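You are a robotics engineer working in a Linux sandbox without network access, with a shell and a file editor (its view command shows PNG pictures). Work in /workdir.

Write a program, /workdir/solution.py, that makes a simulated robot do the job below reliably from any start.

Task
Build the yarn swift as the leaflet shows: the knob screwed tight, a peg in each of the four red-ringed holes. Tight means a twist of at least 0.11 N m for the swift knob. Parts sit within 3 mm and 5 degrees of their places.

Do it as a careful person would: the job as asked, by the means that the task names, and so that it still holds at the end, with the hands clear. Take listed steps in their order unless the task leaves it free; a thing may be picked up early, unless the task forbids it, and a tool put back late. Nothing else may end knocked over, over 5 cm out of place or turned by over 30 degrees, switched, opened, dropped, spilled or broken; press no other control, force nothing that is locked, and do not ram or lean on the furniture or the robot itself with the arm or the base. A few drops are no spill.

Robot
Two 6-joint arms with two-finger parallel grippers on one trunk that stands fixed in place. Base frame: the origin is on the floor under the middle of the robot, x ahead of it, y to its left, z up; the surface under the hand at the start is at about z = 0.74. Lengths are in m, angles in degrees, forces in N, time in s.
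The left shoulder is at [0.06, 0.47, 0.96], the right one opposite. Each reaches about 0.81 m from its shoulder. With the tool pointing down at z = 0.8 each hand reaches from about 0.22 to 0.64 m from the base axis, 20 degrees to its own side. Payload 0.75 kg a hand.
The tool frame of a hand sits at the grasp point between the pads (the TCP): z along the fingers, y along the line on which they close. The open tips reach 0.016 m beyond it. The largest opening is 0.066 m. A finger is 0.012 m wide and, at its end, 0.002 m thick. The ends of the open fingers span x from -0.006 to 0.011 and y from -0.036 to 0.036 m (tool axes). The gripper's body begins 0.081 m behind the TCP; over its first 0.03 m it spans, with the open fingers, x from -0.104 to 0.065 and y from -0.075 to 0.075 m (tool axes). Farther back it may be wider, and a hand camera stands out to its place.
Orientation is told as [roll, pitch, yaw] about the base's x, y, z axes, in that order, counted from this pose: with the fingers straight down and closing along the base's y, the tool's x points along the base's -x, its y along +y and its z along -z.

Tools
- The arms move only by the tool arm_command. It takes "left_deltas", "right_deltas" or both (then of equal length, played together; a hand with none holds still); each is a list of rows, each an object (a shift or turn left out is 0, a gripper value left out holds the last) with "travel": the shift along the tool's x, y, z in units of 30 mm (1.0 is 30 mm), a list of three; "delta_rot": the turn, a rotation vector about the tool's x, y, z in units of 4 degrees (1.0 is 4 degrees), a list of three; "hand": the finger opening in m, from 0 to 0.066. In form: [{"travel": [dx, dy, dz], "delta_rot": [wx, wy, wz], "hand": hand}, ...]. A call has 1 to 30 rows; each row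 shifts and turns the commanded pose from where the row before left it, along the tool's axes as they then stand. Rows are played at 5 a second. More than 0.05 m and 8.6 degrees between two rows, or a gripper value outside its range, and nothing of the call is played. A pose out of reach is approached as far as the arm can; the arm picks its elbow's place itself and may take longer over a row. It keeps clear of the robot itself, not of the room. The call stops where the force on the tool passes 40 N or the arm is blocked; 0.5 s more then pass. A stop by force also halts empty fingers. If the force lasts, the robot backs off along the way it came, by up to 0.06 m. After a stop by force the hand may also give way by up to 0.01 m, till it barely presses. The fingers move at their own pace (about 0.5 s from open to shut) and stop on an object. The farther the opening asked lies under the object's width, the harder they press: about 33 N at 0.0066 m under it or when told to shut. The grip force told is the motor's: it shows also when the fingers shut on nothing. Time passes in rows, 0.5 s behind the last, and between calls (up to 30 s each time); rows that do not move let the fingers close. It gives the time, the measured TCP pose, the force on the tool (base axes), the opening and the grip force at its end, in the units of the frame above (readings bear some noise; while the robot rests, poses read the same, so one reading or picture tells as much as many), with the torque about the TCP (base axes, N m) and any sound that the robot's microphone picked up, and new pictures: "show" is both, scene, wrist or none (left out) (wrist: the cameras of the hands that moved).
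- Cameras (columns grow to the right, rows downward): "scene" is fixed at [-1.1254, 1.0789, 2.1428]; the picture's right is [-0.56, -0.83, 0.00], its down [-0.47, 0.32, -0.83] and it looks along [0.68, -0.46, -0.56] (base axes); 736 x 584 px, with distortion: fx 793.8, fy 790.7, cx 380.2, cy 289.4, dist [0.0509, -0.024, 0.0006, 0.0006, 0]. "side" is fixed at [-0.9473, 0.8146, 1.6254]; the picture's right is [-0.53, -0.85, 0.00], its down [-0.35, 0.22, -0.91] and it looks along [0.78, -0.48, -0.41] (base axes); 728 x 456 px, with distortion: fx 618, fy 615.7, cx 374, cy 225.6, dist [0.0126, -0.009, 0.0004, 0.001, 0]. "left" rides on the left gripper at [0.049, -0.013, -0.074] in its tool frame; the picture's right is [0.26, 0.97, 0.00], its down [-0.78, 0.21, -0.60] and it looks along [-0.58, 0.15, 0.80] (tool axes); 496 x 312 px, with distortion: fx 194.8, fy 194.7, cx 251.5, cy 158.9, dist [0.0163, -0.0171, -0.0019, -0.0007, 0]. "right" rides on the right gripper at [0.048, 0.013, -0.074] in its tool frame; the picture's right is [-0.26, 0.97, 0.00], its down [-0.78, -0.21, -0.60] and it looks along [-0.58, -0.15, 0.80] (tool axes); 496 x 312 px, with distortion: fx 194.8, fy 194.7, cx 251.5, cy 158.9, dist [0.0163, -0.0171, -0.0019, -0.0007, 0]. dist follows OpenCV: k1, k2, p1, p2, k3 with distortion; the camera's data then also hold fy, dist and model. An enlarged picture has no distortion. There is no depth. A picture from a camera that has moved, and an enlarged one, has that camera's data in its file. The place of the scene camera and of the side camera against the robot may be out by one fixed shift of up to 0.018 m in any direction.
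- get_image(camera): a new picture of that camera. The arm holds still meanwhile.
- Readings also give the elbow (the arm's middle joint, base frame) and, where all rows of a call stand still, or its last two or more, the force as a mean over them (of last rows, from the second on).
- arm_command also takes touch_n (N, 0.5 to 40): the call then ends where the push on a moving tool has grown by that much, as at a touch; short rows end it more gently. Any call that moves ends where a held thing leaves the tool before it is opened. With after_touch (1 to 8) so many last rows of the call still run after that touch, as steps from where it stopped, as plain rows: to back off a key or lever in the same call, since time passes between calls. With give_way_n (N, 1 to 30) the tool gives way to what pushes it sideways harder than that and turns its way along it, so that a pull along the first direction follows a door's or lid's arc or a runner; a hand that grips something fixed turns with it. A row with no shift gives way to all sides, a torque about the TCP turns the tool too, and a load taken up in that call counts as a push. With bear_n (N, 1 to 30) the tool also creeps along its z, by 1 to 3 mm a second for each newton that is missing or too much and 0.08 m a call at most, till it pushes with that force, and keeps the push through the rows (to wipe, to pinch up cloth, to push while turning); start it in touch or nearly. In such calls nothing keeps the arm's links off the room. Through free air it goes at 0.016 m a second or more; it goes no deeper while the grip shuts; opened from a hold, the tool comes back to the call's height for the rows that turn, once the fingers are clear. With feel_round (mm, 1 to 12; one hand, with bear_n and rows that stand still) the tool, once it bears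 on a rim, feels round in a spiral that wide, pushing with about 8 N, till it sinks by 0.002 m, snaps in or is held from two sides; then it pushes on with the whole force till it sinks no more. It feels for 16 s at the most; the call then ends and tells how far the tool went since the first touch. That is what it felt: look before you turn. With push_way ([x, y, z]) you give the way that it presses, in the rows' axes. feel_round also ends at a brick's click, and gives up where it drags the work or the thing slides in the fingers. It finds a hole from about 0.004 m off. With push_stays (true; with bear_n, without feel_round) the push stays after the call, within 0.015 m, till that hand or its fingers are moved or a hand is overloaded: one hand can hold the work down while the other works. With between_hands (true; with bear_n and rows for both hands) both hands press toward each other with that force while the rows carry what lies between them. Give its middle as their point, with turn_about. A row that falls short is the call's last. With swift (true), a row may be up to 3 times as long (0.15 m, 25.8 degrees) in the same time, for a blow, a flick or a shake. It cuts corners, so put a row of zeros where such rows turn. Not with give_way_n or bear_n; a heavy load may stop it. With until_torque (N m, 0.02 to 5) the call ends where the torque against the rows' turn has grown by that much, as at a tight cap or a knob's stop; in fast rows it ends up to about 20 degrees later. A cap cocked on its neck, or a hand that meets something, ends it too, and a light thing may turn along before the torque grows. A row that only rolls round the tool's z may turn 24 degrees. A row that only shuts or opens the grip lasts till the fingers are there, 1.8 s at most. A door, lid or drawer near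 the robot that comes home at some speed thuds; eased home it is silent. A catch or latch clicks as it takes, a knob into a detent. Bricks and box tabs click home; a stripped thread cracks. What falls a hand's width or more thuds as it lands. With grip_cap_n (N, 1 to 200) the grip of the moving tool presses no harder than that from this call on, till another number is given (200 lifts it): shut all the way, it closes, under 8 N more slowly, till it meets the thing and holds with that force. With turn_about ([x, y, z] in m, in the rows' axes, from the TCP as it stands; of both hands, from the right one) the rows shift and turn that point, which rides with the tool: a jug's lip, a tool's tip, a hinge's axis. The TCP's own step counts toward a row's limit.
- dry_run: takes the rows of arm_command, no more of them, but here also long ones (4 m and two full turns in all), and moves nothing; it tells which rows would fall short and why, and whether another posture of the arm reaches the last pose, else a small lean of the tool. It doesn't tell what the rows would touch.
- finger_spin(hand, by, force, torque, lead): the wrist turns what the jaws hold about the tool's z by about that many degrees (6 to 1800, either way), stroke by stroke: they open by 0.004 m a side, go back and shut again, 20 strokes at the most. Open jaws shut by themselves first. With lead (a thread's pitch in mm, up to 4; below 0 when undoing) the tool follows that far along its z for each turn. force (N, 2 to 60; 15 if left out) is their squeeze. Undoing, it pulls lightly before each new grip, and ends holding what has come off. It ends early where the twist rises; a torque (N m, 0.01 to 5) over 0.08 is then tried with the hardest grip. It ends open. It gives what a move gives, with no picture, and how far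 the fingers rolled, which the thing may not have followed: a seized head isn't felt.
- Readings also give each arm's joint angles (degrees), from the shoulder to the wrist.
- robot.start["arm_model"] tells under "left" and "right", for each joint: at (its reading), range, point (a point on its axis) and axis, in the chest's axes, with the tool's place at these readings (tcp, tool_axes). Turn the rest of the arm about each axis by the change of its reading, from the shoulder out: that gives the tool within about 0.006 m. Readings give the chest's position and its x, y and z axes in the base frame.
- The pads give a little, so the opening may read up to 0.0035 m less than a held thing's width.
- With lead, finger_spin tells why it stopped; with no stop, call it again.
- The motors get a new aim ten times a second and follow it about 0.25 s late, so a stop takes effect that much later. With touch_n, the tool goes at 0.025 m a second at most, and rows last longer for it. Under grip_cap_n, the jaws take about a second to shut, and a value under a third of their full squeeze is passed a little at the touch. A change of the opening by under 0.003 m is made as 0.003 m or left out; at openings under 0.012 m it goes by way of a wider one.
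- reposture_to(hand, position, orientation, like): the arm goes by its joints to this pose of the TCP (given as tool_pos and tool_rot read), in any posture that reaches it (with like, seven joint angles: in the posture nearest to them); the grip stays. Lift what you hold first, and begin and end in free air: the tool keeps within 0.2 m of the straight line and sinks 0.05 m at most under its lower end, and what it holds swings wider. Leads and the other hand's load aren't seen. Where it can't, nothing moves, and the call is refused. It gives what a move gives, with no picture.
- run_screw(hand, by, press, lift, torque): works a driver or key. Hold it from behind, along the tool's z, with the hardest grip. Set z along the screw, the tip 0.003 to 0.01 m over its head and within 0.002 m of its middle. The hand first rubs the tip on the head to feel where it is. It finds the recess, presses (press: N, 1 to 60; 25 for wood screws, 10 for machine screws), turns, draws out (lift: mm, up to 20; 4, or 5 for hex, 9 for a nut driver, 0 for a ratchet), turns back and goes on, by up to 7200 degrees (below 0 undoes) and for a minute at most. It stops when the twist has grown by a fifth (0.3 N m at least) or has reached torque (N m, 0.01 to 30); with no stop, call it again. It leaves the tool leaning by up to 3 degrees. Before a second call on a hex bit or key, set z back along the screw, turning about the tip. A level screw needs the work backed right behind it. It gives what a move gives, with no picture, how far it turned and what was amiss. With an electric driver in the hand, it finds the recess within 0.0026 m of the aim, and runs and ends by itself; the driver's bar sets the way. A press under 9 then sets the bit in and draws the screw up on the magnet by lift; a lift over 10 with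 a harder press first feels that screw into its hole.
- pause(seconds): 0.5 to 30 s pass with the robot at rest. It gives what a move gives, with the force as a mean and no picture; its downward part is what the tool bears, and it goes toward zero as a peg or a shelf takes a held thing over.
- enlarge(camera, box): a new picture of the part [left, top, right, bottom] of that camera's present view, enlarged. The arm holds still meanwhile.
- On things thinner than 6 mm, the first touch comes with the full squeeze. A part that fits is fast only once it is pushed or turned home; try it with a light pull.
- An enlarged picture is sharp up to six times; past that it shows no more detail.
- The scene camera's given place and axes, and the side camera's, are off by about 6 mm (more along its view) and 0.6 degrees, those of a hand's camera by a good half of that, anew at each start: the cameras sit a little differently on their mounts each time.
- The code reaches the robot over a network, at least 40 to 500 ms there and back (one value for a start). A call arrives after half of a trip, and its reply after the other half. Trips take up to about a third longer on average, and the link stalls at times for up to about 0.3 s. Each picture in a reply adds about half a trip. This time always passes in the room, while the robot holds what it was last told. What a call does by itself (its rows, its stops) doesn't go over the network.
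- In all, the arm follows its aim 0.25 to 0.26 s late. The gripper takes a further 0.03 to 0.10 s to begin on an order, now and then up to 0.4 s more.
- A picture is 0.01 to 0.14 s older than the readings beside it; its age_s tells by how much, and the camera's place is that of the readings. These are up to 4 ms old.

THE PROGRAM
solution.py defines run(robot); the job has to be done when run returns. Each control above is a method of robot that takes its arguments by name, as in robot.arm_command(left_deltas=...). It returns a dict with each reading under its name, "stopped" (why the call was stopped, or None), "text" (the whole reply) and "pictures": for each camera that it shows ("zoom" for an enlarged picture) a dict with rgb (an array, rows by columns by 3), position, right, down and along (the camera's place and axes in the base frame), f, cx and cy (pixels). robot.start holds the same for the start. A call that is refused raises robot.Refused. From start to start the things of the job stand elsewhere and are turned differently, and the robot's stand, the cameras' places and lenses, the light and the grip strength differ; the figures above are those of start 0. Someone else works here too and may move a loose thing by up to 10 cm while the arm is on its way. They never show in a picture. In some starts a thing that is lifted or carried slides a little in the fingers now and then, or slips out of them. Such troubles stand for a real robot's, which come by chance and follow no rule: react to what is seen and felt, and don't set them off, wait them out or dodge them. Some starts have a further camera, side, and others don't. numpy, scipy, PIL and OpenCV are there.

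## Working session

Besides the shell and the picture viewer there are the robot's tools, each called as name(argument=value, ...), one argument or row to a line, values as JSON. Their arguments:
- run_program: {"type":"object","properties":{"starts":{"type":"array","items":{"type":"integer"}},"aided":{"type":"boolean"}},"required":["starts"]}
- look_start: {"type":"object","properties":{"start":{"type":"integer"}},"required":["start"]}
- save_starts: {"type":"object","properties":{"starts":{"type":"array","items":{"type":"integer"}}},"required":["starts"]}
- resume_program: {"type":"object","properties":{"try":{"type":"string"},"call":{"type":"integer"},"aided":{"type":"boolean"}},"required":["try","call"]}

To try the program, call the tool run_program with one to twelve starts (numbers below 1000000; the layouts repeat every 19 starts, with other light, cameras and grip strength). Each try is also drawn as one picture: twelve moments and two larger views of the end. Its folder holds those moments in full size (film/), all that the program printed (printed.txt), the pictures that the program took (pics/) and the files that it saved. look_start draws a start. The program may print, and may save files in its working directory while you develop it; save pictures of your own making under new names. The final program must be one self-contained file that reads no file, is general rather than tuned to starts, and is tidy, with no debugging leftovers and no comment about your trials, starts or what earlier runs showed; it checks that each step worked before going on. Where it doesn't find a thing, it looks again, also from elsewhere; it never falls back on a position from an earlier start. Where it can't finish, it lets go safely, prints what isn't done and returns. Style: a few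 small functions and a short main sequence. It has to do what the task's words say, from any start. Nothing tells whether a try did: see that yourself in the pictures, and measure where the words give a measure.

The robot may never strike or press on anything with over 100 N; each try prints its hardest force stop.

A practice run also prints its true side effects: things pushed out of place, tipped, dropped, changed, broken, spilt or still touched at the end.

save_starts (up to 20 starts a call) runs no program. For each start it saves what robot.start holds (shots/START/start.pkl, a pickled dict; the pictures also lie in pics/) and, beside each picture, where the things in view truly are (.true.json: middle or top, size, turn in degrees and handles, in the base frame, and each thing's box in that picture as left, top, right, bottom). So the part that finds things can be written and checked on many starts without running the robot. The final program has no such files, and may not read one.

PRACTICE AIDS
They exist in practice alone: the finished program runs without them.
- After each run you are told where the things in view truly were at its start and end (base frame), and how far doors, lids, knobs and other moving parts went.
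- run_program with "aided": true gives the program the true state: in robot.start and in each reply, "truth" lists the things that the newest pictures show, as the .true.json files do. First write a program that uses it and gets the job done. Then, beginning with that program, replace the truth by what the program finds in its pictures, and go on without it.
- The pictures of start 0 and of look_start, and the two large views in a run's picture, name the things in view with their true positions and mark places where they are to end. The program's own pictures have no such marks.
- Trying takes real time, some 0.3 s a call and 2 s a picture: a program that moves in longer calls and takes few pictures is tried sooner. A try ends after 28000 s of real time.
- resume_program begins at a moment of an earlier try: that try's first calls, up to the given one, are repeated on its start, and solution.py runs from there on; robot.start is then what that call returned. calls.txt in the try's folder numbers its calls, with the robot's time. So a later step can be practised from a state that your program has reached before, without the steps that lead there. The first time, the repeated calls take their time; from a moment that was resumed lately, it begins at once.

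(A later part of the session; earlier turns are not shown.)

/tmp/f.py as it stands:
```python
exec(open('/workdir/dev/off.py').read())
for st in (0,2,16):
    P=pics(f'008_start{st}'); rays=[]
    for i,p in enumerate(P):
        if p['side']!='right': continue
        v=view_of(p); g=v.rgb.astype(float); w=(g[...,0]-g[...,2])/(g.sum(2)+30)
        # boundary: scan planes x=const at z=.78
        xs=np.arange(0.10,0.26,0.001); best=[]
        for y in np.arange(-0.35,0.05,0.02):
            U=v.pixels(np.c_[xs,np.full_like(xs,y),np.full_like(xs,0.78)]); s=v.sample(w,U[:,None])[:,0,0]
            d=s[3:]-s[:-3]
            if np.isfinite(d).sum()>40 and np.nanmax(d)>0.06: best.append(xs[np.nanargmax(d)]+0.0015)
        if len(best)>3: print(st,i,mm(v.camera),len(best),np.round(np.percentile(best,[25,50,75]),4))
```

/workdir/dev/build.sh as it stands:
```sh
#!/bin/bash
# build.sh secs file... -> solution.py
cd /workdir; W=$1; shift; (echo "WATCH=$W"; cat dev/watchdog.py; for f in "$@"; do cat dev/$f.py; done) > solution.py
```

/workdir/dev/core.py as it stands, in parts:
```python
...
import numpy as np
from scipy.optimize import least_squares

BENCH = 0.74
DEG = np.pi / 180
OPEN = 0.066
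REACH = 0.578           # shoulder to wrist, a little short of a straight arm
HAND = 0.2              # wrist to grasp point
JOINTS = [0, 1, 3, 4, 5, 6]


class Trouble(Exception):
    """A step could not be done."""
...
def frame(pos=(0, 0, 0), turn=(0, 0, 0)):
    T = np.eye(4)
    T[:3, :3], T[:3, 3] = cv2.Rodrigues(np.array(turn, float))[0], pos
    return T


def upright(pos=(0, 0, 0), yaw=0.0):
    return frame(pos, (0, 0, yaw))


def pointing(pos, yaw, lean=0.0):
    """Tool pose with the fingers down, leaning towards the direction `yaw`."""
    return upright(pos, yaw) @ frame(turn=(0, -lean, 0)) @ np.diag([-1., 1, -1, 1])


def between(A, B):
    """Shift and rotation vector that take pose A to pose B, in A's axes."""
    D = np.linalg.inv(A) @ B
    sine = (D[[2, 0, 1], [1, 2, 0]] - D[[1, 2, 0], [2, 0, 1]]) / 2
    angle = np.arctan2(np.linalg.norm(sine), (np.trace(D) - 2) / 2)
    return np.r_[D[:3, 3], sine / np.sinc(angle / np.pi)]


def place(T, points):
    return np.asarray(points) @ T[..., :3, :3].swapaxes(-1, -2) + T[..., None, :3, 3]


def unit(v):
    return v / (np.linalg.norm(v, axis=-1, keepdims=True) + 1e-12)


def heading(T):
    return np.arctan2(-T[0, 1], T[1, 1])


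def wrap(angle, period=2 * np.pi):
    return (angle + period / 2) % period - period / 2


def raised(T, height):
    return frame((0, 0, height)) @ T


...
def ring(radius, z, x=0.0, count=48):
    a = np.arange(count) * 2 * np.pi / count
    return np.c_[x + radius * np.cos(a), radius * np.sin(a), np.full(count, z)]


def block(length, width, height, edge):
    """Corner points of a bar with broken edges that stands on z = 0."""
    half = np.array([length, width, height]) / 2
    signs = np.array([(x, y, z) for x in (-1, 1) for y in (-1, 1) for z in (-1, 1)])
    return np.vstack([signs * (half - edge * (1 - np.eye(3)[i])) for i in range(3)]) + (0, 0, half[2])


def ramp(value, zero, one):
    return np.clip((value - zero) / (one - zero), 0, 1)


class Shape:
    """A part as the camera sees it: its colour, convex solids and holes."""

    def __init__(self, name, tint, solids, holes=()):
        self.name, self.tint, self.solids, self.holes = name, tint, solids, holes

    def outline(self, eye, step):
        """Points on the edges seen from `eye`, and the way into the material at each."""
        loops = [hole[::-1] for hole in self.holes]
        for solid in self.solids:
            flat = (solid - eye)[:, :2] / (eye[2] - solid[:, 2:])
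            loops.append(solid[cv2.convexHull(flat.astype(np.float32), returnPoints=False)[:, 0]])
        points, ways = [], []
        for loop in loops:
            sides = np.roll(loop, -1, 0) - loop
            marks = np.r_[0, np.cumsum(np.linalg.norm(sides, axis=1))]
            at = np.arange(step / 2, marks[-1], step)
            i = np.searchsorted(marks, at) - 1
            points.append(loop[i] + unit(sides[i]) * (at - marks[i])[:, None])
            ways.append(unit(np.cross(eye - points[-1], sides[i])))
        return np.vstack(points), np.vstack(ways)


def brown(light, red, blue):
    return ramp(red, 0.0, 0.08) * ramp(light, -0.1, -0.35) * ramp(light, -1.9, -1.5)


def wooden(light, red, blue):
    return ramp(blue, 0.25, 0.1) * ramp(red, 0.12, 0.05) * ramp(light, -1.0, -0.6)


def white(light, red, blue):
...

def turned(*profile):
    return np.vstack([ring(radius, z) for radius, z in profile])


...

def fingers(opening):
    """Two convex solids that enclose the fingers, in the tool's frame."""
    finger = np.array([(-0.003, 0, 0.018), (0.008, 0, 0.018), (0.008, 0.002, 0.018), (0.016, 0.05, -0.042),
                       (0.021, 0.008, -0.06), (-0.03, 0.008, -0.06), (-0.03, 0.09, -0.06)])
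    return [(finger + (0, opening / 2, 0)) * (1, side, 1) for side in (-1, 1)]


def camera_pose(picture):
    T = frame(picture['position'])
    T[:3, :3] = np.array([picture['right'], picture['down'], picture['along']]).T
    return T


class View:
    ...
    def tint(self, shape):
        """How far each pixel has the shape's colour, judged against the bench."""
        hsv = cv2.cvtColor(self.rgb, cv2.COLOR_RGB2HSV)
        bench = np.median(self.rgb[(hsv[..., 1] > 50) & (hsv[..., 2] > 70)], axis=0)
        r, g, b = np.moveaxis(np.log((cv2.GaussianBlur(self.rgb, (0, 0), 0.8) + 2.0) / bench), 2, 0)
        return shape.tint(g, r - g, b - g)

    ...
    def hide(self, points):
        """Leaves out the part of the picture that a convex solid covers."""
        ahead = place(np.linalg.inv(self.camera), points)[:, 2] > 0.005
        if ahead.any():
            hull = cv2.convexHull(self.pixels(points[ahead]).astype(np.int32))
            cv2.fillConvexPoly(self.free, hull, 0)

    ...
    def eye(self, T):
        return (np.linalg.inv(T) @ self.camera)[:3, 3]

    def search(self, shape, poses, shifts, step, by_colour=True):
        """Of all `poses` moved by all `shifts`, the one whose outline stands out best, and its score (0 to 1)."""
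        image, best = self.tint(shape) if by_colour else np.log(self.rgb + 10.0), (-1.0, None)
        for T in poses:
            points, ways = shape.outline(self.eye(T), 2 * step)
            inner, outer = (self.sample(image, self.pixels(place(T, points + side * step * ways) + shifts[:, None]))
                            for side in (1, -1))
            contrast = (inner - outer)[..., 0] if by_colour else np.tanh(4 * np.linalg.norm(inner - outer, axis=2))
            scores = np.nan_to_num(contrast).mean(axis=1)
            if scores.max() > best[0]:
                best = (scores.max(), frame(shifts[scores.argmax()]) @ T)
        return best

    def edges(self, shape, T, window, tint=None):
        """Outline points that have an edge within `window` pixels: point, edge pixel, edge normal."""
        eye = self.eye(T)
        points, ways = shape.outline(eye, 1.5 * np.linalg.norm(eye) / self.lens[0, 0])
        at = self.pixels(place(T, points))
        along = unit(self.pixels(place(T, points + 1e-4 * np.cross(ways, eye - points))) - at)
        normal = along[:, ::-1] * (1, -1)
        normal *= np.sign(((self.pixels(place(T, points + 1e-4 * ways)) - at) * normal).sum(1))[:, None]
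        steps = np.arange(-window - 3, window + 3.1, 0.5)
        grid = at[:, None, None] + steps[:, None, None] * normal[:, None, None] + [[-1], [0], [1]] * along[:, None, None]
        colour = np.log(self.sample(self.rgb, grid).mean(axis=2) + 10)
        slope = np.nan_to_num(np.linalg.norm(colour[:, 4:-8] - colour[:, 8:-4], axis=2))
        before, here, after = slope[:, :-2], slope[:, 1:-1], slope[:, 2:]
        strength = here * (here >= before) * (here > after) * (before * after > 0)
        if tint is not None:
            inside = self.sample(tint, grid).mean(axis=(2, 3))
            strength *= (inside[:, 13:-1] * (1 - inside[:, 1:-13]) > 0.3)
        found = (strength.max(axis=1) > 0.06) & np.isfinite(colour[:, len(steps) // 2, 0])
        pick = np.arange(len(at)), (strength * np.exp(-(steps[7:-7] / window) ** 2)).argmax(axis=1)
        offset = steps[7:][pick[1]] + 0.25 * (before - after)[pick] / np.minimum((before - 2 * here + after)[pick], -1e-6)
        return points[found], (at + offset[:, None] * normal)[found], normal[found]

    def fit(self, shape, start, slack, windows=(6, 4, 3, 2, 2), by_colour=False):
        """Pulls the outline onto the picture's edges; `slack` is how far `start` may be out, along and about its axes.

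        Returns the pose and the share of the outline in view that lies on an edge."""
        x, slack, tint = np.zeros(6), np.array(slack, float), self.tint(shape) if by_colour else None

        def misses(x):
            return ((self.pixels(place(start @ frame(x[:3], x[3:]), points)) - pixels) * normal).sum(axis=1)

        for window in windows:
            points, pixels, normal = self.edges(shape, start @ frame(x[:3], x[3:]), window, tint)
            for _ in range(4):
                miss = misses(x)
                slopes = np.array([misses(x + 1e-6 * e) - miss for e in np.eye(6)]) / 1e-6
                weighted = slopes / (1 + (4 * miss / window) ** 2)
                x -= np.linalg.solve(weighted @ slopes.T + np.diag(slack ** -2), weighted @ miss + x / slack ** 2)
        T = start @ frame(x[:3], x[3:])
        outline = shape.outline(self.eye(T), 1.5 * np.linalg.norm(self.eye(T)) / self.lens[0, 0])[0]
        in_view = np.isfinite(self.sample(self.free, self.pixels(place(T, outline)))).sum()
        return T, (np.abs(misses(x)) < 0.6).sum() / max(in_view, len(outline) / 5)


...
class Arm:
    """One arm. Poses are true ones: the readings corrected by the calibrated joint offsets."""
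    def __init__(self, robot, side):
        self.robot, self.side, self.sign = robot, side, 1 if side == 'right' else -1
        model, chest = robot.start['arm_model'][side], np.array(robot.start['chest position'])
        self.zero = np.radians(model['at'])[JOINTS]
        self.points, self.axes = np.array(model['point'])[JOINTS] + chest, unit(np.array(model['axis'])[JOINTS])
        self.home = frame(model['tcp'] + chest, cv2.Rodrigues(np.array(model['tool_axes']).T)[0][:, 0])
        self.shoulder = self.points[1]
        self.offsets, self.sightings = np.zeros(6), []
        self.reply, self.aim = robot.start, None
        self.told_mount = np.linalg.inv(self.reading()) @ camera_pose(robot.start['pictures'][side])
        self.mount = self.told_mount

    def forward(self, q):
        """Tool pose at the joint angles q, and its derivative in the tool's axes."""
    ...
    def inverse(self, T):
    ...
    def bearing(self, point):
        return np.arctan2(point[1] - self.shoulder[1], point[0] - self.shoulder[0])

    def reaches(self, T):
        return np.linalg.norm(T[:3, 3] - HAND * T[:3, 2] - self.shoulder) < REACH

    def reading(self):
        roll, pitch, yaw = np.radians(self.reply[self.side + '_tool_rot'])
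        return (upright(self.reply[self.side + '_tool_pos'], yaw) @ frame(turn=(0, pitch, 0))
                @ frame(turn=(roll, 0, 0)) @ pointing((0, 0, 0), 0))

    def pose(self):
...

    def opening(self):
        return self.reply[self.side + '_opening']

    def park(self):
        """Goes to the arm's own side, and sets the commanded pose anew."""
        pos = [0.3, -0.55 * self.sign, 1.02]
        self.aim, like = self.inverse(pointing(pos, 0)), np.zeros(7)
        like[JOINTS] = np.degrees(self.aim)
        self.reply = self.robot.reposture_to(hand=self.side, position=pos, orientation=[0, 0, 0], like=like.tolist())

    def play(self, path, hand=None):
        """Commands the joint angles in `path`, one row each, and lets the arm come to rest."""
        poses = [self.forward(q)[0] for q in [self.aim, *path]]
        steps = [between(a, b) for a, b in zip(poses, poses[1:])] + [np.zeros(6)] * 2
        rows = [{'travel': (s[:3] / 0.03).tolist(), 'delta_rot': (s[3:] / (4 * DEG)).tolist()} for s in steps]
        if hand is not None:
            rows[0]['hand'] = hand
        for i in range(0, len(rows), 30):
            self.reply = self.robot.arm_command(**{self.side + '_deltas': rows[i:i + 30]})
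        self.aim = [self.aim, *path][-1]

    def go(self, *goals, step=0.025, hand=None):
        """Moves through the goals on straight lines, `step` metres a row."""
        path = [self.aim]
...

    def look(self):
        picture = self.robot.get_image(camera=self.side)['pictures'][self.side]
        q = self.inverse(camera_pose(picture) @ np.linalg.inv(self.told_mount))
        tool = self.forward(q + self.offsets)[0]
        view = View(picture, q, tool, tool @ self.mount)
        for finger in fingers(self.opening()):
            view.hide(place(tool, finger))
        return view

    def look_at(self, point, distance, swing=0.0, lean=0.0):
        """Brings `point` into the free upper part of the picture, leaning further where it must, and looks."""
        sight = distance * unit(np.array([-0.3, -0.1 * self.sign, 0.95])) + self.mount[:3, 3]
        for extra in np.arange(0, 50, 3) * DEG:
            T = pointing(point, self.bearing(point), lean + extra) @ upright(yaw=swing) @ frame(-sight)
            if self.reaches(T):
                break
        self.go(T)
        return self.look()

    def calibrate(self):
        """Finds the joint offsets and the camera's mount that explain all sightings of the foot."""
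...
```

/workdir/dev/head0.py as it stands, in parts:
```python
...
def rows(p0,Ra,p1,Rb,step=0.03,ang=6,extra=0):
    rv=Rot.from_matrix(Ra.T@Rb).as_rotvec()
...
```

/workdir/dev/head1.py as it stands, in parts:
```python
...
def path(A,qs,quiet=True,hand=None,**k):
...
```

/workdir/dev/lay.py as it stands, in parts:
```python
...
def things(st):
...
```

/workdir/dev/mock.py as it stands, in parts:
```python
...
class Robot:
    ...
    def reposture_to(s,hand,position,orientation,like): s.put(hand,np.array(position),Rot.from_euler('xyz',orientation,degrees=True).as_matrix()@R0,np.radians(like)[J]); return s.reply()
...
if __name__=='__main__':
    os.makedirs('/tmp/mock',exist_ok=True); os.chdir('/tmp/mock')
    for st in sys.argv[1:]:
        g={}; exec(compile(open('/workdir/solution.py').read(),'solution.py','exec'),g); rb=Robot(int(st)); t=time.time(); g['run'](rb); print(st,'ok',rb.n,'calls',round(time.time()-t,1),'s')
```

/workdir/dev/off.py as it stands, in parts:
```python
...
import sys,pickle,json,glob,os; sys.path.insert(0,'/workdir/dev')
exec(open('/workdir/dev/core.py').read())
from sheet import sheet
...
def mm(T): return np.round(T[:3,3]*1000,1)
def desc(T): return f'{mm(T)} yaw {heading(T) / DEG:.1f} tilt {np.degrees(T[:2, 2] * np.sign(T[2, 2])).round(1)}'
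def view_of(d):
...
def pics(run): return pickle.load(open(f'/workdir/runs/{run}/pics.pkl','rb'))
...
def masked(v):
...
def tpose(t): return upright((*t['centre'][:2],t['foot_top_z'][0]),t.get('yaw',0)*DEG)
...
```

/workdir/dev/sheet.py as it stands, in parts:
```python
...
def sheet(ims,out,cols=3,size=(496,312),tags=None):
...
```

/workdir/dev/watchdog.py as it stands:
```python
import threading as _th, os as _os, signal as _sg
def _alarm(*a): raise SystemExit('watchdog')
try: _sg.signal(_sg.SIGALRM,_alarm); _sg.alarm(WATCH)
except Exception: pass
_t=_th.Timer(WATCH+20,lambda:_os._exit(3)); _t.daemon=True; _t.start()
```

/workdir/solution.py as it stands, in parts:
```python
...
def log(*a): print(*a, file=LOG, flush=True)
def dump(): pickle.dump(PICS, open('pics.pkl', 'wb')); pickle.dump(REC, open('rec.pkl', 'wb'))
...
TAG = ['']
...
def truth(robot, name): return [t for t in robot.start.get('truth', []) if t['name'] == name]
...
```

```bash
cd /workdir
cp dev/core.py dev/core_v1.py
python3 - <<'E'
s=open('dev/core.py').read()
a=s.index('class Shape:'); b=s.index('def brown(')
s=s[:a]+'''class Shape:
    """A part as the camera sees it: its colour, convex solids, and the rims of holes and such."""

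    def __init__(self, name, tint, solids, marks=()):
        self.name, self.tint, self.solids, self.marks = name, tint, solids, list(marks)

    def outline(self, eye, step, marks=True):
        """Points on the edges seen from `eye`, and the way into the material at each."""
        loops = []
        for solid in self.solids:
            ahead = unit(np.clip(eye, solid.min(axis=0), solid.max(axis=0)) - eye)
            right = unit(np.cross(ahead, (0.3, 0.9, 0.01)))
            seen = (solid - eye) @ np.array([right, np.cross(right, ahead), ahead]).T
            loops.append(solid[cv2.convexHull(np.float32(seen[:, :2] / seen[:, 2:]), returnPoints=False)[:, 0]])
        cones = [unit(np.cross(eye - loop, np.roll(loop, -1, 0) - loop)) for loop in loops]
        points, ways = [], []
        for k, loop in enumerate(loops + marks * self.marks):
            sides = np.roll(loop, -1, 0) - loop
            ends = np.r_[0, np.cumsum(np.linalg.norm(sides, axis=1))]
            at = np.arange(step / 2, ends[-1], step)
            i = np.searchsorted(ends, at) - 1
            on = loop[i] + unit(sides[i]) * (at - ends[i])[:, None]
            bare = np.ones(len(on), bool)
            for cone in cones[:k] + cones[k + 1:] if k < len(cones) else []:
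                bare &= ((on - eye) @ cone.T).min(axis=1) < 0
            points.append(on[bare])
            ways.append(unit(np.cross(eye - on, sides[i]))[bare])
        return np.vstack(points), np.vstack(ways)


'''+s[b:]
a=s.index('def turned('); b=s.index('def fingers(')
s=s[:a]+'''def scarlet(light, red, blue):
    return ramp(red, 0.4, 0.8)


def turned(*profile):
    return np.vstack([ring(radius, z) for radius, z in profile])


def slat(name, tint, *hub):
    holes = [ring(radius, 0.016, side * x) for side in (-1, 1)
             for radius, x in ((0.005, 0.11), (0.005, 0.15), (0.0105, 0.15), (0.005, 0.19))]
    return Shape(name, tint, [block(0.44, 0.028, 0.016, 0.0006)], holes + list(hub))


NOTCH = np.array([(-1, -1, 1), (1, -1, 1), (1, 1, 1), (-1, 1, 1)]) * (0.0144, 0.0138, 0.016)
FOOT = Shape('foot', brown, [block(0.28, 0.04, 0.018, 0.0012), block(0.04, 0.28, 0.018, 0.0012)])
COLLAR = Shape('collar', white, [turned((0.018, 0), (0.018, 0.02))], [ring(0.018, 0.02), ring(0.0049, 0.02)])
PALE = slat('pale arm', wooden, ring(0.0049, 0.008), NOTCH)
DARK = slat('dark arm', brown, ring(0.0049, 0.016))
KNOB = Shape('knob', black, [turned((0.0154, 0), (0.0154, 0.02), (0.0137, 0.022))])
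PEG = Shape('peg', wooden, [turned((0.008, 0.014), (0.008, 0.082), (0.0062, 0.087)),
                            turned((0.0062, 0.087), (0.009, 0.094), (0.009, 0.1), (0.0038, 0.106))])
RING = Shape('red ring', scarlet, [ring(0.0105, 0)], [ring(0.007, 0), ring(0.005, 0)])


'''+s[b:]
s=s.replace("points, ways = shape.outline(self.eye(T), 2 * step)","points, ways = shape.outline(self.eye(T), 2 * step, not by_colour)")
s=s.replace("points, ways = shape.outline(eye, 1.5 * np.linalg.norm(eye) / self.lens[0, 0])\n","points, ways = shape.outline(eye, 1.5 * np.linalg.norm(eye) / self.lens[0, 0], tint is None)\n")
s=s.replace("outline = shape.outline(self.eye(T), 1.5 * np.linalg.norm(self.eye(T)) / self.lens[0, 0])[0]","outline = shape.outline(self.eye(T), 1.5 * np.linalg.norm(self.eye(T)) / self.lens[0, 0], not by_colour)[0]")
s=s.replace('''def raised(T, height):''','''def grid(span, step):
    """Level shifts that cover a square of half-width `span`."""
    marks = np.arange(-round(span / step), round(span / step) + 1) * step
    return np.array([(x, y, 0) for x in marks for y in marks])


def raised(T, height):''')
open('dev/core.py','w').write(s)
E
cat > /tmp/t1.py <<'E'
exec(open('/workdir/dev/off.py').read())
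import time
for st in (0,2,16):
    P=pics(f'008_start{st}'); th=things(st); g=lambda n:[tpose(t) for t in th if t['name']==n]
    for i in (22,23,28):
        v=view_of(P[i])
        for shape,n in ((PALE,'pale swift arm'),(DARK,'dark swift arm')):
            t=time.time(); sc,T=v.search(shape,[upright((0.5,0.37,0.746),y*DEG) for y in range(-24,25,2)],grid(0.2,0.006),0.004)
            T2,sh=v.fit(shape,T,[.02,.01,.002,.01,.01,.05],(6,4,3,2,2))
            print(st,i,n[:4],round(sc,2),desc(T),'->',desc(T2),round(sh,2),'true',mm(g(n)[0]),round(time.time()-t,1))
    for i in (42,43,44):
        v=view_of(P[i])
        for shape,n,z in ((COLLAR,'bearing collar',.743),(KNOB,'swift knob',.743),(PEG,'yarn peg',.75)):
            t=time.time(); sc,T=v.search(shape,[upright((0.44,-0.32,z))],grid(0.22,0.004),0.003)
            print(st,i,n[-4:],round(sc,2),mm(T),'err',min(np.linalg.norm((T-X)[:2,3]) for X in g(n)).round(3),round(time.time()-t,1))
E
python3 /tmp/t1.py
```

```text
0 22 pale 0.67 [572. 400. 746.] yaw 10.0 tilt [0. 0.] -> [569.1 398.8 747.9] yaw 9.8 tilt [-0.2  0. ] 0.69 true [531. 390. 746.] 1.6
0 22 dark 0.64 [566. 466. 746.] yaw 10.0 tilt [0. 0.] -> [565.5 466.5 738.6] yaw 9.6 tilt [ 1.1 -0.1] 0.33 true [520. 455. 746.] 1.5
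0 23 pale 0.55 [644. 412. 746.] yaw 10.0 tilt [0. 0.] -> [645.6 411.6 746.7] yaw 9.8 tilt [-0.2 -0. ] 0.53 true [531. 390. 746.] 1.6
0 23 dark 0.4 [608. 472. 746.] yaw 10.0 tilt [0. 0.] -> [605.  474.7 743.4] yaw 10.0 tilt [ 0.3 -0.1] 0.42 true [520. 455. 746.] 1.8
0 28 pale 0.41 [566. 394. 746.] yaw 8.0 tilt [0. 0.] -> [580.8 390.7 736.1] yaw 8.4 tilt [0.6 0.8] 0.51 true [531. 390. 746.] 1.8
0 28 dark 0.58 [632. 478. 746.] yaw 10.0 tilt [0. 0.] -> [628.6 476.8 744.7] yaw 9.9 tilt [-0.8 -0.1] 0.53 true [520. 455. 746.] 1.8
0 42 llar 0.6 [ 500. -152.  743.] err 0.008 0.1
0 42 knob 0.26 [ 224. -132.  743.] err 0.186 0.1
0 42  peg 0.35 [ 376. -360.  750.] err 0.005 0.1
0 43 llar 0.19 [ 364. -272.  743.] err 0.188 0.1
0 43 knob 0.16 [ 404. -168.  743.] err 0.007 0.1
0 43  peg 0.38 [ 360. -348.  750.] err 0.024 0.1
0 44 llar 0.53 [ 500. -156.  743.] err 0.009 0.1
0 44 knob 0.36 [ 492. -384.  743.] err 0.237 0.1
0 44  peg 0.38 [ 532. -336.  750.] err 0.031 0.0
2 22 pale 0.54 [572. 340. 746.] yaw -6.0 tilt [0. 0.] -> [576.9 338.7 746. ] yaw -5.3 tilt [-0.7  0. ] 0.69 true [589. 271. 746.] 1.9
2 22 dark 0.37 [626. 334. 746.] yaw -6.0 tilt [0. 0.] -> [625.5 334.2 745.2] yaw -5.3 tilt [-0.1 -0. ] 0.65 true [595. 336. 746.] 1.8
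2 23 pale 0.55 [626. 268. 746.] yaw -6.0 tilt [0. 0.] -> [624.6 268.  748.3] yaw -5.3 tilt [-0.7  0. ] 0.66 true [589. 271. 746.] 1.7
2 23 dark 0.41 [584. 340. 746.] yaw -6.0 tilt [0. 0.] -> [590.  337.3 743.7] yaw -5.3 tilt [ 0.3 -0.1] 0.81 true [595. 336. 746.] 1.7
2 28 pale 0.33 [608. 388. 746.] yaw -6.0 tilt [0. 0.] -> [608.9 386.5 746.7] yaw -5.4 tilt [-0.2  0.2] 0.42 true [589. 271. 746.] 1.8
2 28 dark 0.48 [584. 340. 746.] yaw -6.0 tilt [0. 0.] -> [590.  338.  744.2] yaw -5.1 tilt [ 0.4 -0.1] 0.85 true [595. 336. 746.] 1.8
2 42 llar 0.61 [ 508. -288.  743.] err 0.005 0.1
2 42 knob 0.22 [ 444. -288.  743.] err 0.002 0.1
2 42  peg 0.24 [ 420. -312.  750.] err 0.168 0.1
2 43 llar 0.69 [ 512. -288.  743.] err 0.002 0.1
2 43 knob 0.22 [ 444. -288.  743.] err 0.002 0.1
2 43  peg 0.28 [ 428. -272.  750.] err 0.207 0.1
2 44 llar 0.85 [ 508. -292.  743.] err 0.005 0.1
2 44 knob 0.3 [ 444. -292.  743.] err 0.004 0.1
2 44  peg 0.46 [ 540. -444.  750.] err 0.023 0.0
16 22 pale 0.65 [536. 310. 746.] yaw 6.0 tilt [0. 0.] -> [541.6 308.  744.8] yaw 5.7 tilt [-1.8  0.6] 0.63 true [550. 309. 746.] 1.6
16 22 dark 0.55 [548. 376. 746.] yaw 6.0 tilt [0. 0.] -> [545.3 375.7 744.9] yaw 5.3 tilt [0.5 0. ] 0.81 true [544. 374. 746.] 1.8
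16 23 pale 0.55 [680. 322. 746.] yaw 6.0 tilt [0. 0.] -> [673.3 321.6 749.5] yaw 5.4 tilt [0.3 0. ] 0.55 true [550. 309. 746.] 1.7
16 23 dark 0.4 [542. 376. 746.] yaw 6.0 tilt [0. 0.] -> [546.2 378.9 741.8] yaw 5.5 tilt [-0.  -0.5] 0.59 true [544. 374. 746.] 1.7
16 28 pale 0.44 [620. 316. 746.] yaw 6.0 tilt [0. 0.] -> [633.3 310.5 735.2] yaw 5.2 tilt [-0.1  0.6] 0.45 true [550. 309. 746.] 1.7
16 28 dark 0.58 [638. 382. 746.] yaw 6.0 tilt [0. 0.] -> [637.5 381.8 744.6] yaw 5.6 tilt [ 0.1 -0. ] 0.56 true [544. 374. 746.] 1.5
16 42 llar 0.66 [ 488. -320.  743.] err 0.007 0.0
16 42 knob 0.21 [ 236. -360.  743.] err 0.191 0.0
16 42  peg 0.3 [ 380. -296.  750.] err 0.117 0.1
16 43 llar 0.85 [ 488. -320.  743.] err 0.007 0.0
16 43 knob 0.16 [ 372. -220.  743.] err 0.004 0.0
16 43  peg 0.43 [ 404. -292.  750.] err 0.12 0.1
16 44 llar 0.98 [ 484. -320.  743.] err 0.003 0.0
16 44 knob 0.22 [ 492. -328.  743.] err 0.163 0.0
16 44  peg 0.47 [ 456. -408.  750.] err 0.007 0.0
```

```bash
cd /workdir; cat > /tmp/t2.py <<'E'
exec(open('/workdir/dev/off.py').read())
ims=[]
for st,i in ((0,42),(2,43),(16,43)):
    P=pics(f'008_start{st}'); v=view_of(P[i]); ims.append(masked(v))
for sh in (KNOB,PEG):
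  for st,i in ((0,42),(2,43),(16,43)):
    P=pics(f'008_start{st}'); v=view_of(P[i]); ims.append(cv2.cvtColor((255*v.tint(sh)*v.free).astype(np.uint8),cv2.COLOR_GRAY2RGB))
sheet([i[40:230,110:400] for i in ims],'pics/sheet.png',size=(435,285))
E
python3 /tmp/t2.py
```

```text
(no output)
```

View /workdir/pics/sheet.png

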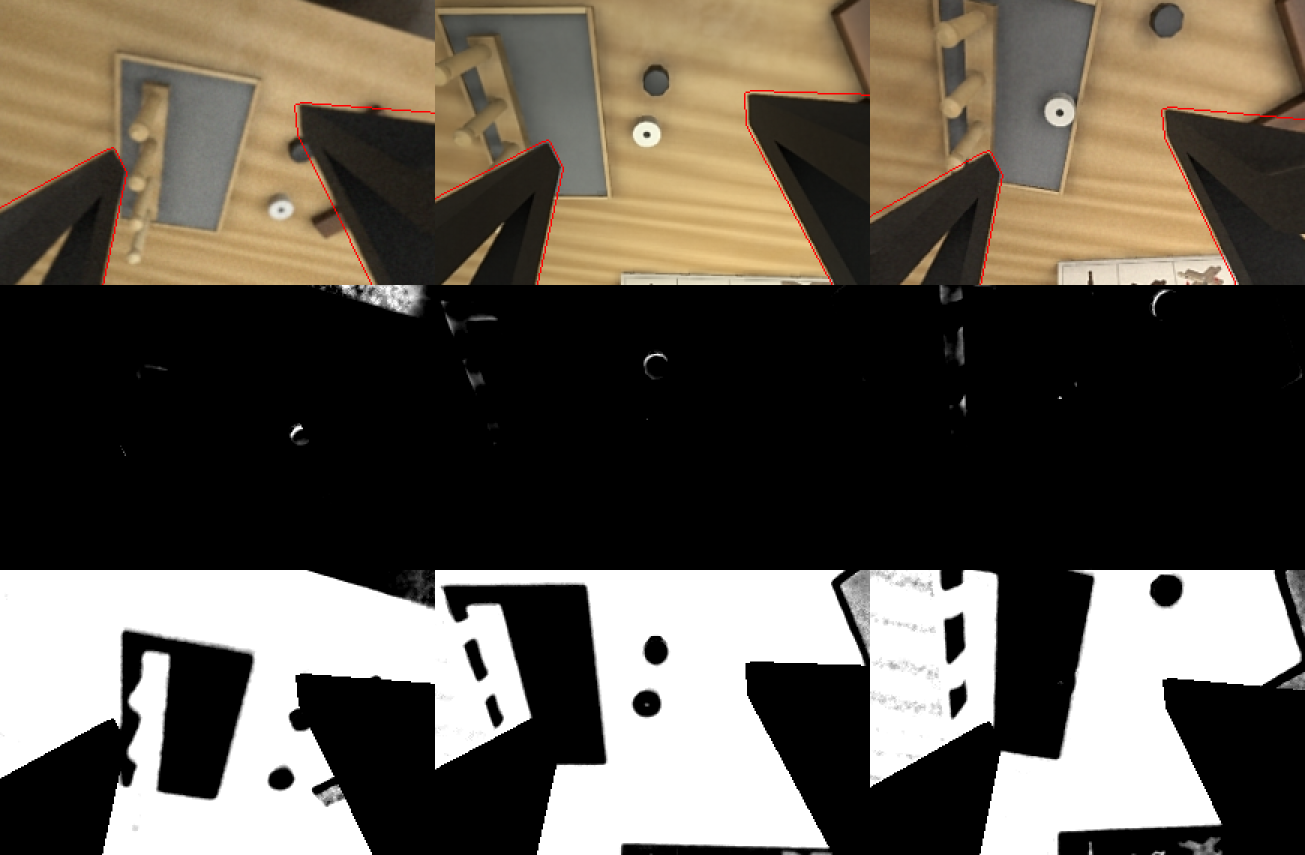

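```bash
cd /workdir; python3 - <<'E'
s=open('dev/core.py').read()
s=s.replace('''JOINTS = [0, 1, 3, 4, 5, 6]
''','''JOINTS = [0, 1, 3, 4, 5, 6]
LIFT = np.radians([0, -1.9, -0.85, 0, 0.25, 0])     # how far the command leads the joints on the way up
''')
s=s.replace('''    def opening(self):''','''    def commanded(self):
        return self.forward(self.aim + self.offsets)[0]

    def push(self):
        return self.reply[self.side + '_force'][2]

    def opening(self):''')
a=s.index('    def park(self):'); b=s.index('    def play(')
s=s[:a]+'''    def reposture(self, q):
        """Goes to the joint angles q, which also sets the commanded pose anew."""
        T, like = self.forward(q)[0], np.zeros(7)
        like[JOINTS] = np.degrees(q)
        angles = Rotation.from_matrix((T @ pointing((0, 0, 0), 0))[:3, :3]).as_euler('xyz', degrees=True)
        self.reply = self.robot.reposture_to(hand=self.side, position=T[:3, 3].tolist(),
                                             orientation=angles.tolist(), like=like.tolist())
        self.aim = q

    def park(self):
        self.reposture(self.inverse(pointing((0.3, -0.55 * self.sign, 1.02), 0)))

'''+s[b:]
s=s.replace('''            self.reply = self.robot.arm_command(**{self.side + '_deltas': rows[i:i + 30]})
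''','''            self.reply = self.robot.arm_command(**{self.side + '_deltas': rows[i:i + 30]})
            if self.reply['stopped']:
                self.aim = self.inverse(self.reading())
                raise Trouble(f'the {self.side} arm stopped: {self.reply["stopped"]}')
''')
s=s.replace('''    def look(self):''','''    def within_reach(self, T):
        """T, drawn level towards the shoulder as far as need be."""
        wrist = T[:3, 3] - HAND * T[:3, 2] - self.shoulder
        excess = np.linalg.norm(wrist[:2]) - np.sqrt(REACH ** 2 - wrist[2] ** 2)
        return frame(-max(excess, 0) * unit(wrist * (1, 1, 0))) @ T

    def travel(self, *goals, height=0.94, hand=None):
        """Goes to the last goal by way of the others, crossing at `height` or above."""
        high = [raised(T, max(height - T[2, 3], 0)) for T in (self.commanded(), *goals)]
        self.go(*map(self.within_reach, high), goals[-1], hand=hand)

    def rise(self, height):
        """Lifts straight up, having first taken up the joints' friction."""
        self.play([self.inverse(self.reading()) + LIFT])
        self.go(raised(self.commanded(), height), step=0.006)

    def lower(self, goal, held=np.eye(4), mouth=0.0, push=8.0, care=0.0006):
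        """Sinks the hand's load onto `goal`, steering by the readings, till it is there or bears `push` newtons.

        It is lined up to within `care` before it passes the height `mouth`. Returns the height left."""
        aim, patience = between(goal, self.commanded() @ held), 8
        for _ in range(60):
            off = between(goal, self.pose() @ held)
            gap, miss = off[2] - mouth, np.linalg.norm(off[:2])
            if off[2] < 0.0005 or self.push() > push:
                break
            if gap > 0:
                aim -= off * (0.7, 0.7, 0, 0.4, 0.4, 0.5)
            elif miss > 0.001:
                aim[:2] -= 0.7 * off[:2] * (1 - 0.001 / miss)
            if 0 < gap < 0.005 and miss > care and patience:
                patience -= 1
            else:
                aim[2] -= np.clip(gap / 3, 0.0025, 0.012)
            self.play([self.inverse(goal @ frame(aim[:3], aim[3:]) @ np.linalg.inv(held)) - self.offsets])
        return off[2]

    def look(self):''')
s=s.replace("from scipy.optimize import least_squares\n","from scipy.optimize import least_squares\nfrom scipy.spatial.transform import Rotation\n")
s=s.replace('''        for extra in np.arange(0, 50, 3) * DEG:
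            T = pointing(point, self.bearing(point), lean + extra) @ upright(yaw=swing) @ frame(-sight)
            if self.reaches(T):
                break
        self.go(T)
''','''        for extra in np.arange(0, 50, 3) * DEG:
            T = pointing(point, self.bearing(point), lean + extra) @ upright(yaw=swing) @ frame(-sight)
            if self.reaches(T):
                break
        self.travel(T, height=T[2, 3])
''')
open('dev/core.py','w').write(s)
E
cat > dev/main.py <<'E'


# ------------------------------------------------------------------- steps

WORK = upright((0.418, -0.03, BENCH), 45 * DEG)     # where both hands reach and the swift turns clear of everything
LYING = (0.01, 0.01, 0.002, 0.004, 0.004, 0.05)
LOOSE = (0.02, 0.02, 0.02, 0.1, 0.1, 0.1)
IN_HAND = (0.004, 0.002, 0.003, 0.005, 0.01, 0.005)
SPINDLE, TOP = 0.07, 0.054                          # above the bench: the spindle's tip, the top of the fitted arms
HAND_BOXES = np.array([(-0.008, 0.012, 0.006, 0.0, 0.018), (-0.02, 0.02, 0.02, -0.035, 0.0),
                       (-0.03, 0.03, 0.03, -0.081, -0.035), (0.03, 0.067, 0.01, -0.1, -0.063),
                       (-0.04, 0.04, 0.05, -0.2, -0.081), (-0.104, 0.067, 0.05, -0.2, -0.105)])


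def turns(T, degrees):
    return [T @ upright(yaw=angle * DEG) for angle in degrees]


def facing(T, yaw, period):
    """T turned by a whole number of periods so that it heads nearest to `yaw`."""
    return upright(T[:3, 3], yaw + wrap(heading(T) - yaw, period))


def sight_foot(arm, view, poses, shifts, step):
    score, T = view.search(FOOT, poses, shifts, step)
    T, share = view.fit(FOOT, T, LOOSE, (12, 8, 6, 4, 3, 2, 2), by_colour=True)
    log('foot', round(score, 2), round(share, 2), desc(T))
    if score > 0.25 and share > 0.5:
        arm.sightings.append((view.joints, np.linalg.inv(view.camera) @ T))
        return True


def survey(arm, lookouts):
    """Finds the foot and calibrates the arm on it, looking from many sides."""
    arm.sightings = []
    for point in lookouts:
        if sight_foot(arm, arm.look_at(point, 0.34), turns(upright(point), range(0, 90, 5)), grid(0.18, 0.012), 0.012):
            break
    else:
        raise Trouble('the foot is not in sight')
    foot, solved = arm.calibrate()
    for distance, swing, lean in ((0.26, 0, 0), (0.2, 60, 0), (0.28, 90, 15), (0.19, 0, 0),
                                  (0.2, -60, 0), (0.28, -90, 15), (0.3, -30, 25), (0.19, 20, 28)):
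        view = arm.look_at(foot[:3, 3], distance, swing * DEG, lean * DEG)
        sight_foot(arm, view, turns(foot, range(-9, 10, 3)), grid(0.04, 0.008), 0.008)
        foot, solved = arm.calibrate()
    log('CAL', arm.side, desc(foot), np.degrees(arm.offsets), solved.x[6:9] * 1000, np.degrees(solved.x[9:12]), round(solved.cost, 1), len(arm.sightings))
    return foot


def locate_foot(view, near, span=0.012):
    score, T = view.search(FOOT, turns(near, range(-int(span * 300), int(span * 300) + 1, 3)), grid(span, 0.004), 0.005)
    T, share = view.fit(FOOT, T, LYING, by_colour=True)
    log('foot at', round(score, 2), round(share, 2), desc(T))
    if share < 0.4:
        raise Trouble('the foot is not where it was')
    return upright(T[:3, 3], heading(T))


def draw_foot(arm, foot):
    """Slides the foot to the work spot by one of its legs."""
    for _ in range(4):
        foot = facing(foot, arm.bearing(foot[:3, 3]), 90 * DEG)
        goal = facing(WORK, heading(foot), 90 * DEG)
        if (np.abs(foot - goal)[:2, 3] < (0.005, 0.008)).all() and abs(heading(foot) - heading(goal)) < 6 * DEG:
            return foot
        grips = [pointing((-0.045 - lean / 1000, 0, 0.0245), 0, lean * DEG) for lean in range(0, 45, 3)]
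        grip = next((g for g in grips if all(arm.reaches(raised(T @ g, 0.03)) for T in (foot, goal))), grips[-1])
        arm.travel(raised(foot @ grip, 0.04), height=0.87, hand=OPEN)
        arm.lower(foot, np.linalg.inv(grip), care=0.003, mouth=0.02)
        arm.play([], hand=0.0)
        if abs(arm.opening() - 0.04) > 0.004:
            raise Trouble('the foot is not in the hand')
        held = np.linalg.inv(arm.pose()) @ foot
        arm.go(raised(goal, 0.005) @ np.linalg.inv(held), step=0.008)
        for _ in range(2):
            off = between(goal, arm.pose() @ held) * (1, 1, 0, 0, 0, 1)
            arm.go(arm.commanded() @ held @ frame(-off[:3], -off[3:]) @ np.linalg.inv(held), step=0.004)
        arm.play([], hand=OPEN)
        arm.rise(0.03)
        foot = locate_foot(arm.look_at(WORK[:3, 3], 0.24), goal, 0.04)
    return foot


def clearance(tool, opening, obstacles):
    """How near the hand comes to the obstacle points."""
    x, y, z = place(np.linalg.inv(tool), obstacles).T[:, :, None]
    back, front, side, top, bottom = HAND_BOXES.T
    return np.linalg.norm([x - np.clip(x, back, front), np.maximum(np.abs(y) - side - opening / 2, 0),
                           z - np.clip(z, top, bottom)], axis=0).min()


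def choose_grip(arm, point, yaw, leans, opening, obstacles):
    """The tool pose at `point` that keeps clear of the obstacles and heads nearest to `yaw`."""
    def merit(T):
        return (min(clearance(T, opening, obstacles), 0.012) - 0.001 * abs(heading(T) - yaw) - 0.003 * (1 + T[2, 2])
                - (not arm.reaches(raised(T, 0.04))))

    return max((pointing(point, arm.bearing(point) + swing * DEG, lean * DEG)
                for swing in range(-130, 131, 10) for lean in leans), key=merit)


def in_hand(view, shape, held):
    """Where the part lies in the tool's frame; it is then left out of the view."""
    score, T = view.search(shape, [view.tool @ held], place(view.tool, np.c_[np.arange(-12, 13) * 0.001, np.zeros((25, 2))]) - view.tool[:3, 3], 0.001, by_colour=False)
    T, share = view.fit(shape, T, IN_HAND, (5, 3, 2, 2))
    d = between(view.tool @ held, T); log('held', shape.name, round(score, 2), round(share, 2), d[:3] * 1000, np.degrees(d[3:]), mm(np.linalg.inv(view.tool) @ T)); PICS[-1]['held'] = (shape.name, T, view.tool @ held)
    for solid in shape.solids:
        view.hide(place(T, solid * 1.15))
    return np.linalg.inv(view.tool) @ T


def take(arm, shape, part, tool, width, opening, height=0.94):
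    """Grips the part with the tool pose `tool` and lifts it. Returns its pose in the tool's frame."""
    grip = np.linalg.inv(part) @ tool
    arm.travel(raised(tool, 0.06), height=height, hand=opening)
    view = arm.look()
    score, T = view.search(shape, [part], grid(0.012, 0.002), 0.002, by_colour=False)
    T, share = view.fit(shape, T, (0.005, 0.005, 0.003, 0.004, 0.004, 0.02))
    log('lying', shape.name, round(score, 2), round(share, 2), desc(T)); PICS[-1]['lying'] = (shape.name, T, part)
    part = upright(T[:3, 3], heading(T))
    arm.lower(part, np.linalg.inv(grip), mouth=0.012, care=0.001)
    arm.play([], hand=0.0)
    if abs(arm.opening() + 0.0013 - width) > 0.003:
        raise Trouble(f'the {shape.name} is not in the hand')
    held = np.linalg.inv(arm.pose()) @ part
    in_hand(arm.look(), shape, held)
    arm.rise(0.035)
    return in_hand(arm.look(), shape, held)


def seat(arm, shape, held, goal, locate, mouth, push=8.0, depth=0.003):
    """Lines the held part up over `goal`, as `locate` finds it in the picture, and lowers it home."""
    for nudge in (0, 0.0012, -0.0012, 0.0024, -0.0024):
        arm.go(raised(goal, mouth + 0.022) @ np.linalg.inv(held), step=0.012)
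        view = arm.look()
        held = in_hand(view, shape, held)
        goal = locate(view); PICS[-1]['goal'] = goal
        left = arm.lower(goal @ frame((nudge, 0, 0)), held, mouth, push)
        log('SEAT', shape.name, 'nudge', nudge, 'left', round(left * 1000, 1), 'off', between(goal, arm.pose() @ held)[:2] * 1000, 'F', arm.push()); arm.look()
        if left < depth:
            return held
        arm.rise(max(mouth - left, 0) + 0.005)
    raise Trouble(f'the {shape.name} does not go in')


def release(arm, width):
    arm.play([], hand=min(width + 0.014, OPEN))
    arm.rise(0.05)


def put_on_spindle(arm, shape, held, foot, yaw, height, *via, depth=0.003):
    goal = upright(foot[:3, 3] + (0, 0, height), yaw)
    arm.travel(*via, raised(goal, SPINDLE - height + 0.03) @ np.linalg.inv(held), height=0.88)
    return seat(arm, shape, held, goal, lambda view: upright(locate_foot(view, foot)[:3, 3] + (0, 0, height), yaw), SPINDLE - height, depth=depth)
E
cat > dev/x3.py <<'E'
def tpose(t): return upright((*t['centre'][:2], t['foot_top_z'][0]), t.get('yaw', 0) * DEG)
def obstacles(robot, foot, skip):
    pts = [place(foot, np.array([(a, b, 0.018) for a in np.arange(-0.14, 0.141, 0.01) for b in (-0.02, 0.02)] + [(b, a, 0.018) for a in np.arange(-0.14, 0.141, 0.01) for b in (-0.02, 0.02)]))]
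    for name, r, h in (('yarn peg', 0.009, 0.106), ('swift knob', 0.016, 0.022), ('bearing collar', 0.018, 0.02)):
        for t in truth(robot, name):
            if np.linalg.norm(tpose(t)[:2, 3] - skip[:2, 3]) > 0.02: pts += [place(tpose(t), ring(r, z, count=12)) for z in np.arange(h, 0, -0.01)]
    return np.vstack(pts)
def take_small(robot, arm, shape, name, foot, width, leans):
    part = tpose(truth(robot, name)[0]); TAG[0] = shape.name
    view = arm.look_at(part[:3, 3], 0.28)
    score, part = view.search(shape, [part], grid(0.012, 0.002), 0.002, by_colour=False)
    tool = choose_grip(arm, part[:3, 3] + (0, 0, 0.0225), arm.bearing(part[:3, 3]), leans, width + 0.016, obstacles(robot, foot, part))
    log('grip', desc(tool))
    return take(arm, shape, upright(part[:3, 3], heading(tool)), tool, width, width + 0.016)
def run(robot):
    try: work(robot)
    except Trouble as t: print('TROUBLE', t); log('TROUBLE', t)
    finally: dump()
def work(robot):
    L, R = Arm(robot, 'left'), Arm(robot, 'right')
    R.park(); L.park(); TAG[0] = 'foot'
    foot = survey(L, np.array([(0.43, 0.06, BENCH), (0.35, 0.1, BENCH), (0.54, 0.0, BENCH), (0.54, 0.12, BENCH)]))
    TAG[0] = 'draw'; footL = draw_foot(L, foot)
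    L.travel(L.within_reach(raised(L.commanded(), 0.05))); L.park(); TAG[0] = 'foot'
    foot = survey(R, [footL[:3, 3]])
    TAG[0] = 'scanR'
    R.travel(R.within_reach(raised(R.commanded(), 0.15)))
    for x, y, swing in ((0.44, -0.2, -60), (0.44, -0.3, -60), (0.44, -0.4, -70)): R.look_at(np.array([x, y, BENCH]), 0.36, swing * DEG, 0)
    held = take_small(robot, R, COLLAR, 'bearing collar', foot, 0.036, (0, 10, 20))
    put_on_spindle(R, COLLAR, held, foot, R.bearing(foot[:3, 3]), 0.018)
    release(R, 0.036); R.look()
    knob = take_small(robot, R, KNOB, 'swift knob', foot, 0.032, (0,))
    R.travel(R.within_reach(raised(R.commanded(), 0.15))); R.park()
    TAG[0] = 'scanL'
    for x, y in ((0.5, 0.32), (0.5, 0.44)): L.look_at(np.array([x, y, BENCH]), 0.38, 80 * DEG, 0)
    for shape, name, yaw in ((PALE, 'pale swift arm', 0), (DARK, 'dark swift arm', -90 * DEG)):
        part = facing(tpose(truth(robot, name)[0]), 0, np.pi); TAG[0] = name[:4]
        held = take(L, shape, part, part @ pointing((-0.03, 0, 0.021), 0, 15 * DEG), 0.028, 0.046)
        via = pointing((0.39, part[1, 3], 0.88), 0, 15 * DEG), pointing((0.39, 0.12, 0.88), 0, 15 * DEG)
        put_on_spindle(L, shape, held, footL, yaw, 0.038, *via)
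        release(L, 0.028); L.look()
        L.play([], hand=OPEN); L.look_at(WORK[:3, 3], 0.3)
    L.park(); TAG[0] = 'knob'
    put_on_spindle(R, KNOB, knob, foot, R.bearing(foot[:3, 3]), 0.055, depth=0.02)
    for _ in range(3):
        R.reply = r = robot.finger_spin(hand='right', by=1800, force=15, torque=0.16, lead=1)
        log(r['text'][:700]); R.look()
    R.aim = R.inverse(R.reading()); R.rise(0.05); R.park()
    R.look_at(WORK[:3, 3], 0.3); R.park()
E
cat > dev/mock2.py <<'E'
"""Runs solution.py against the kinematic stand-in with vision stubbed by the guess."""
import sys; sys.path.insert(0,'/workdir/dev')
from mock import *
os.makedirs('/tmp/mock',exist_ok=True); os.chdir('/tmp/mock')
class Rb(Robot):
    def reply(s,**k): return dict(Robot.reply(s,**k),stopped=None,text='',left_force=[0,0,0],right_force=[0,0,0])
    def arm_command(s,**k):
        r=Robot.arm_command(s,**k)
        for h in s.K:
            if s.r[h+'_opening']==0:
                f=sys._getframe(1)
                while f and 'width' not in f.f_locals: f=f.f_back
                r[h+'_opening']=s.r[h+'_opening']=f.f_locals['width']-0.001 if f else 0.04
        return r
    def get_image(s,camera):
        p=dict(s.start['pictures'][camera]); P0,Ra=pose(s.start,camera); P1,Rb_=s.P[camera]; D=Rb_@Ra.T
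        p['position']=P1+D@(np.array(p['position'])-P0)
        for k in('right','down','along'): p[k]=D@np.array(p[k])
        return s.reply(pictures={camera:p})
for st in sys.argv[1:]:
    g={}; exec(compile(open('/workdir/solution.py').read(),'solution.py','exec'),g); rb=Rb(int(st)); t=time.time()
    g['View'].search=lambda s,shape,poses,*a,**k:(1.0,poses[len(poses)//2]); g['View'].fit=lambda s,shape,T,*a,**k:(T,1.0)
    g['run'](rb); print(st,'ok',rb.n,'calls',round(time.time()-t,1),'s')
E
dev/build.sh 1500 core tools main x3; timeout 300 python3 dev/mock2.py 0 14 2>&1 | tail; grep -c SHORT /tmp/mock/log.txt; grep -E "^(SEAT|grip|TROU)" /tmp/mock/log.txt
```

```text
0 ok 288 calls 4.5 s
14 ok 287 calls 4.7 s
0
grip [ 451.  -319.   768.5] yaw -38.9 tilt [-15.3  12.3]
SEAT collar nudge 0 left -1.5 off [-0.  0.] F 0
grip [ 515.  -333.   768.5] yaw -93.2 tilt [-0. -0.]
SEAT pale arm nudge 0 left -1.5 off [-0.  0.] F 0
SEAT dark arm nudge 0 left -1.5 off [-0. -0.] F 0
SEAT knob nudge 0 left -1.0 off [-0. -0.] F 0
```

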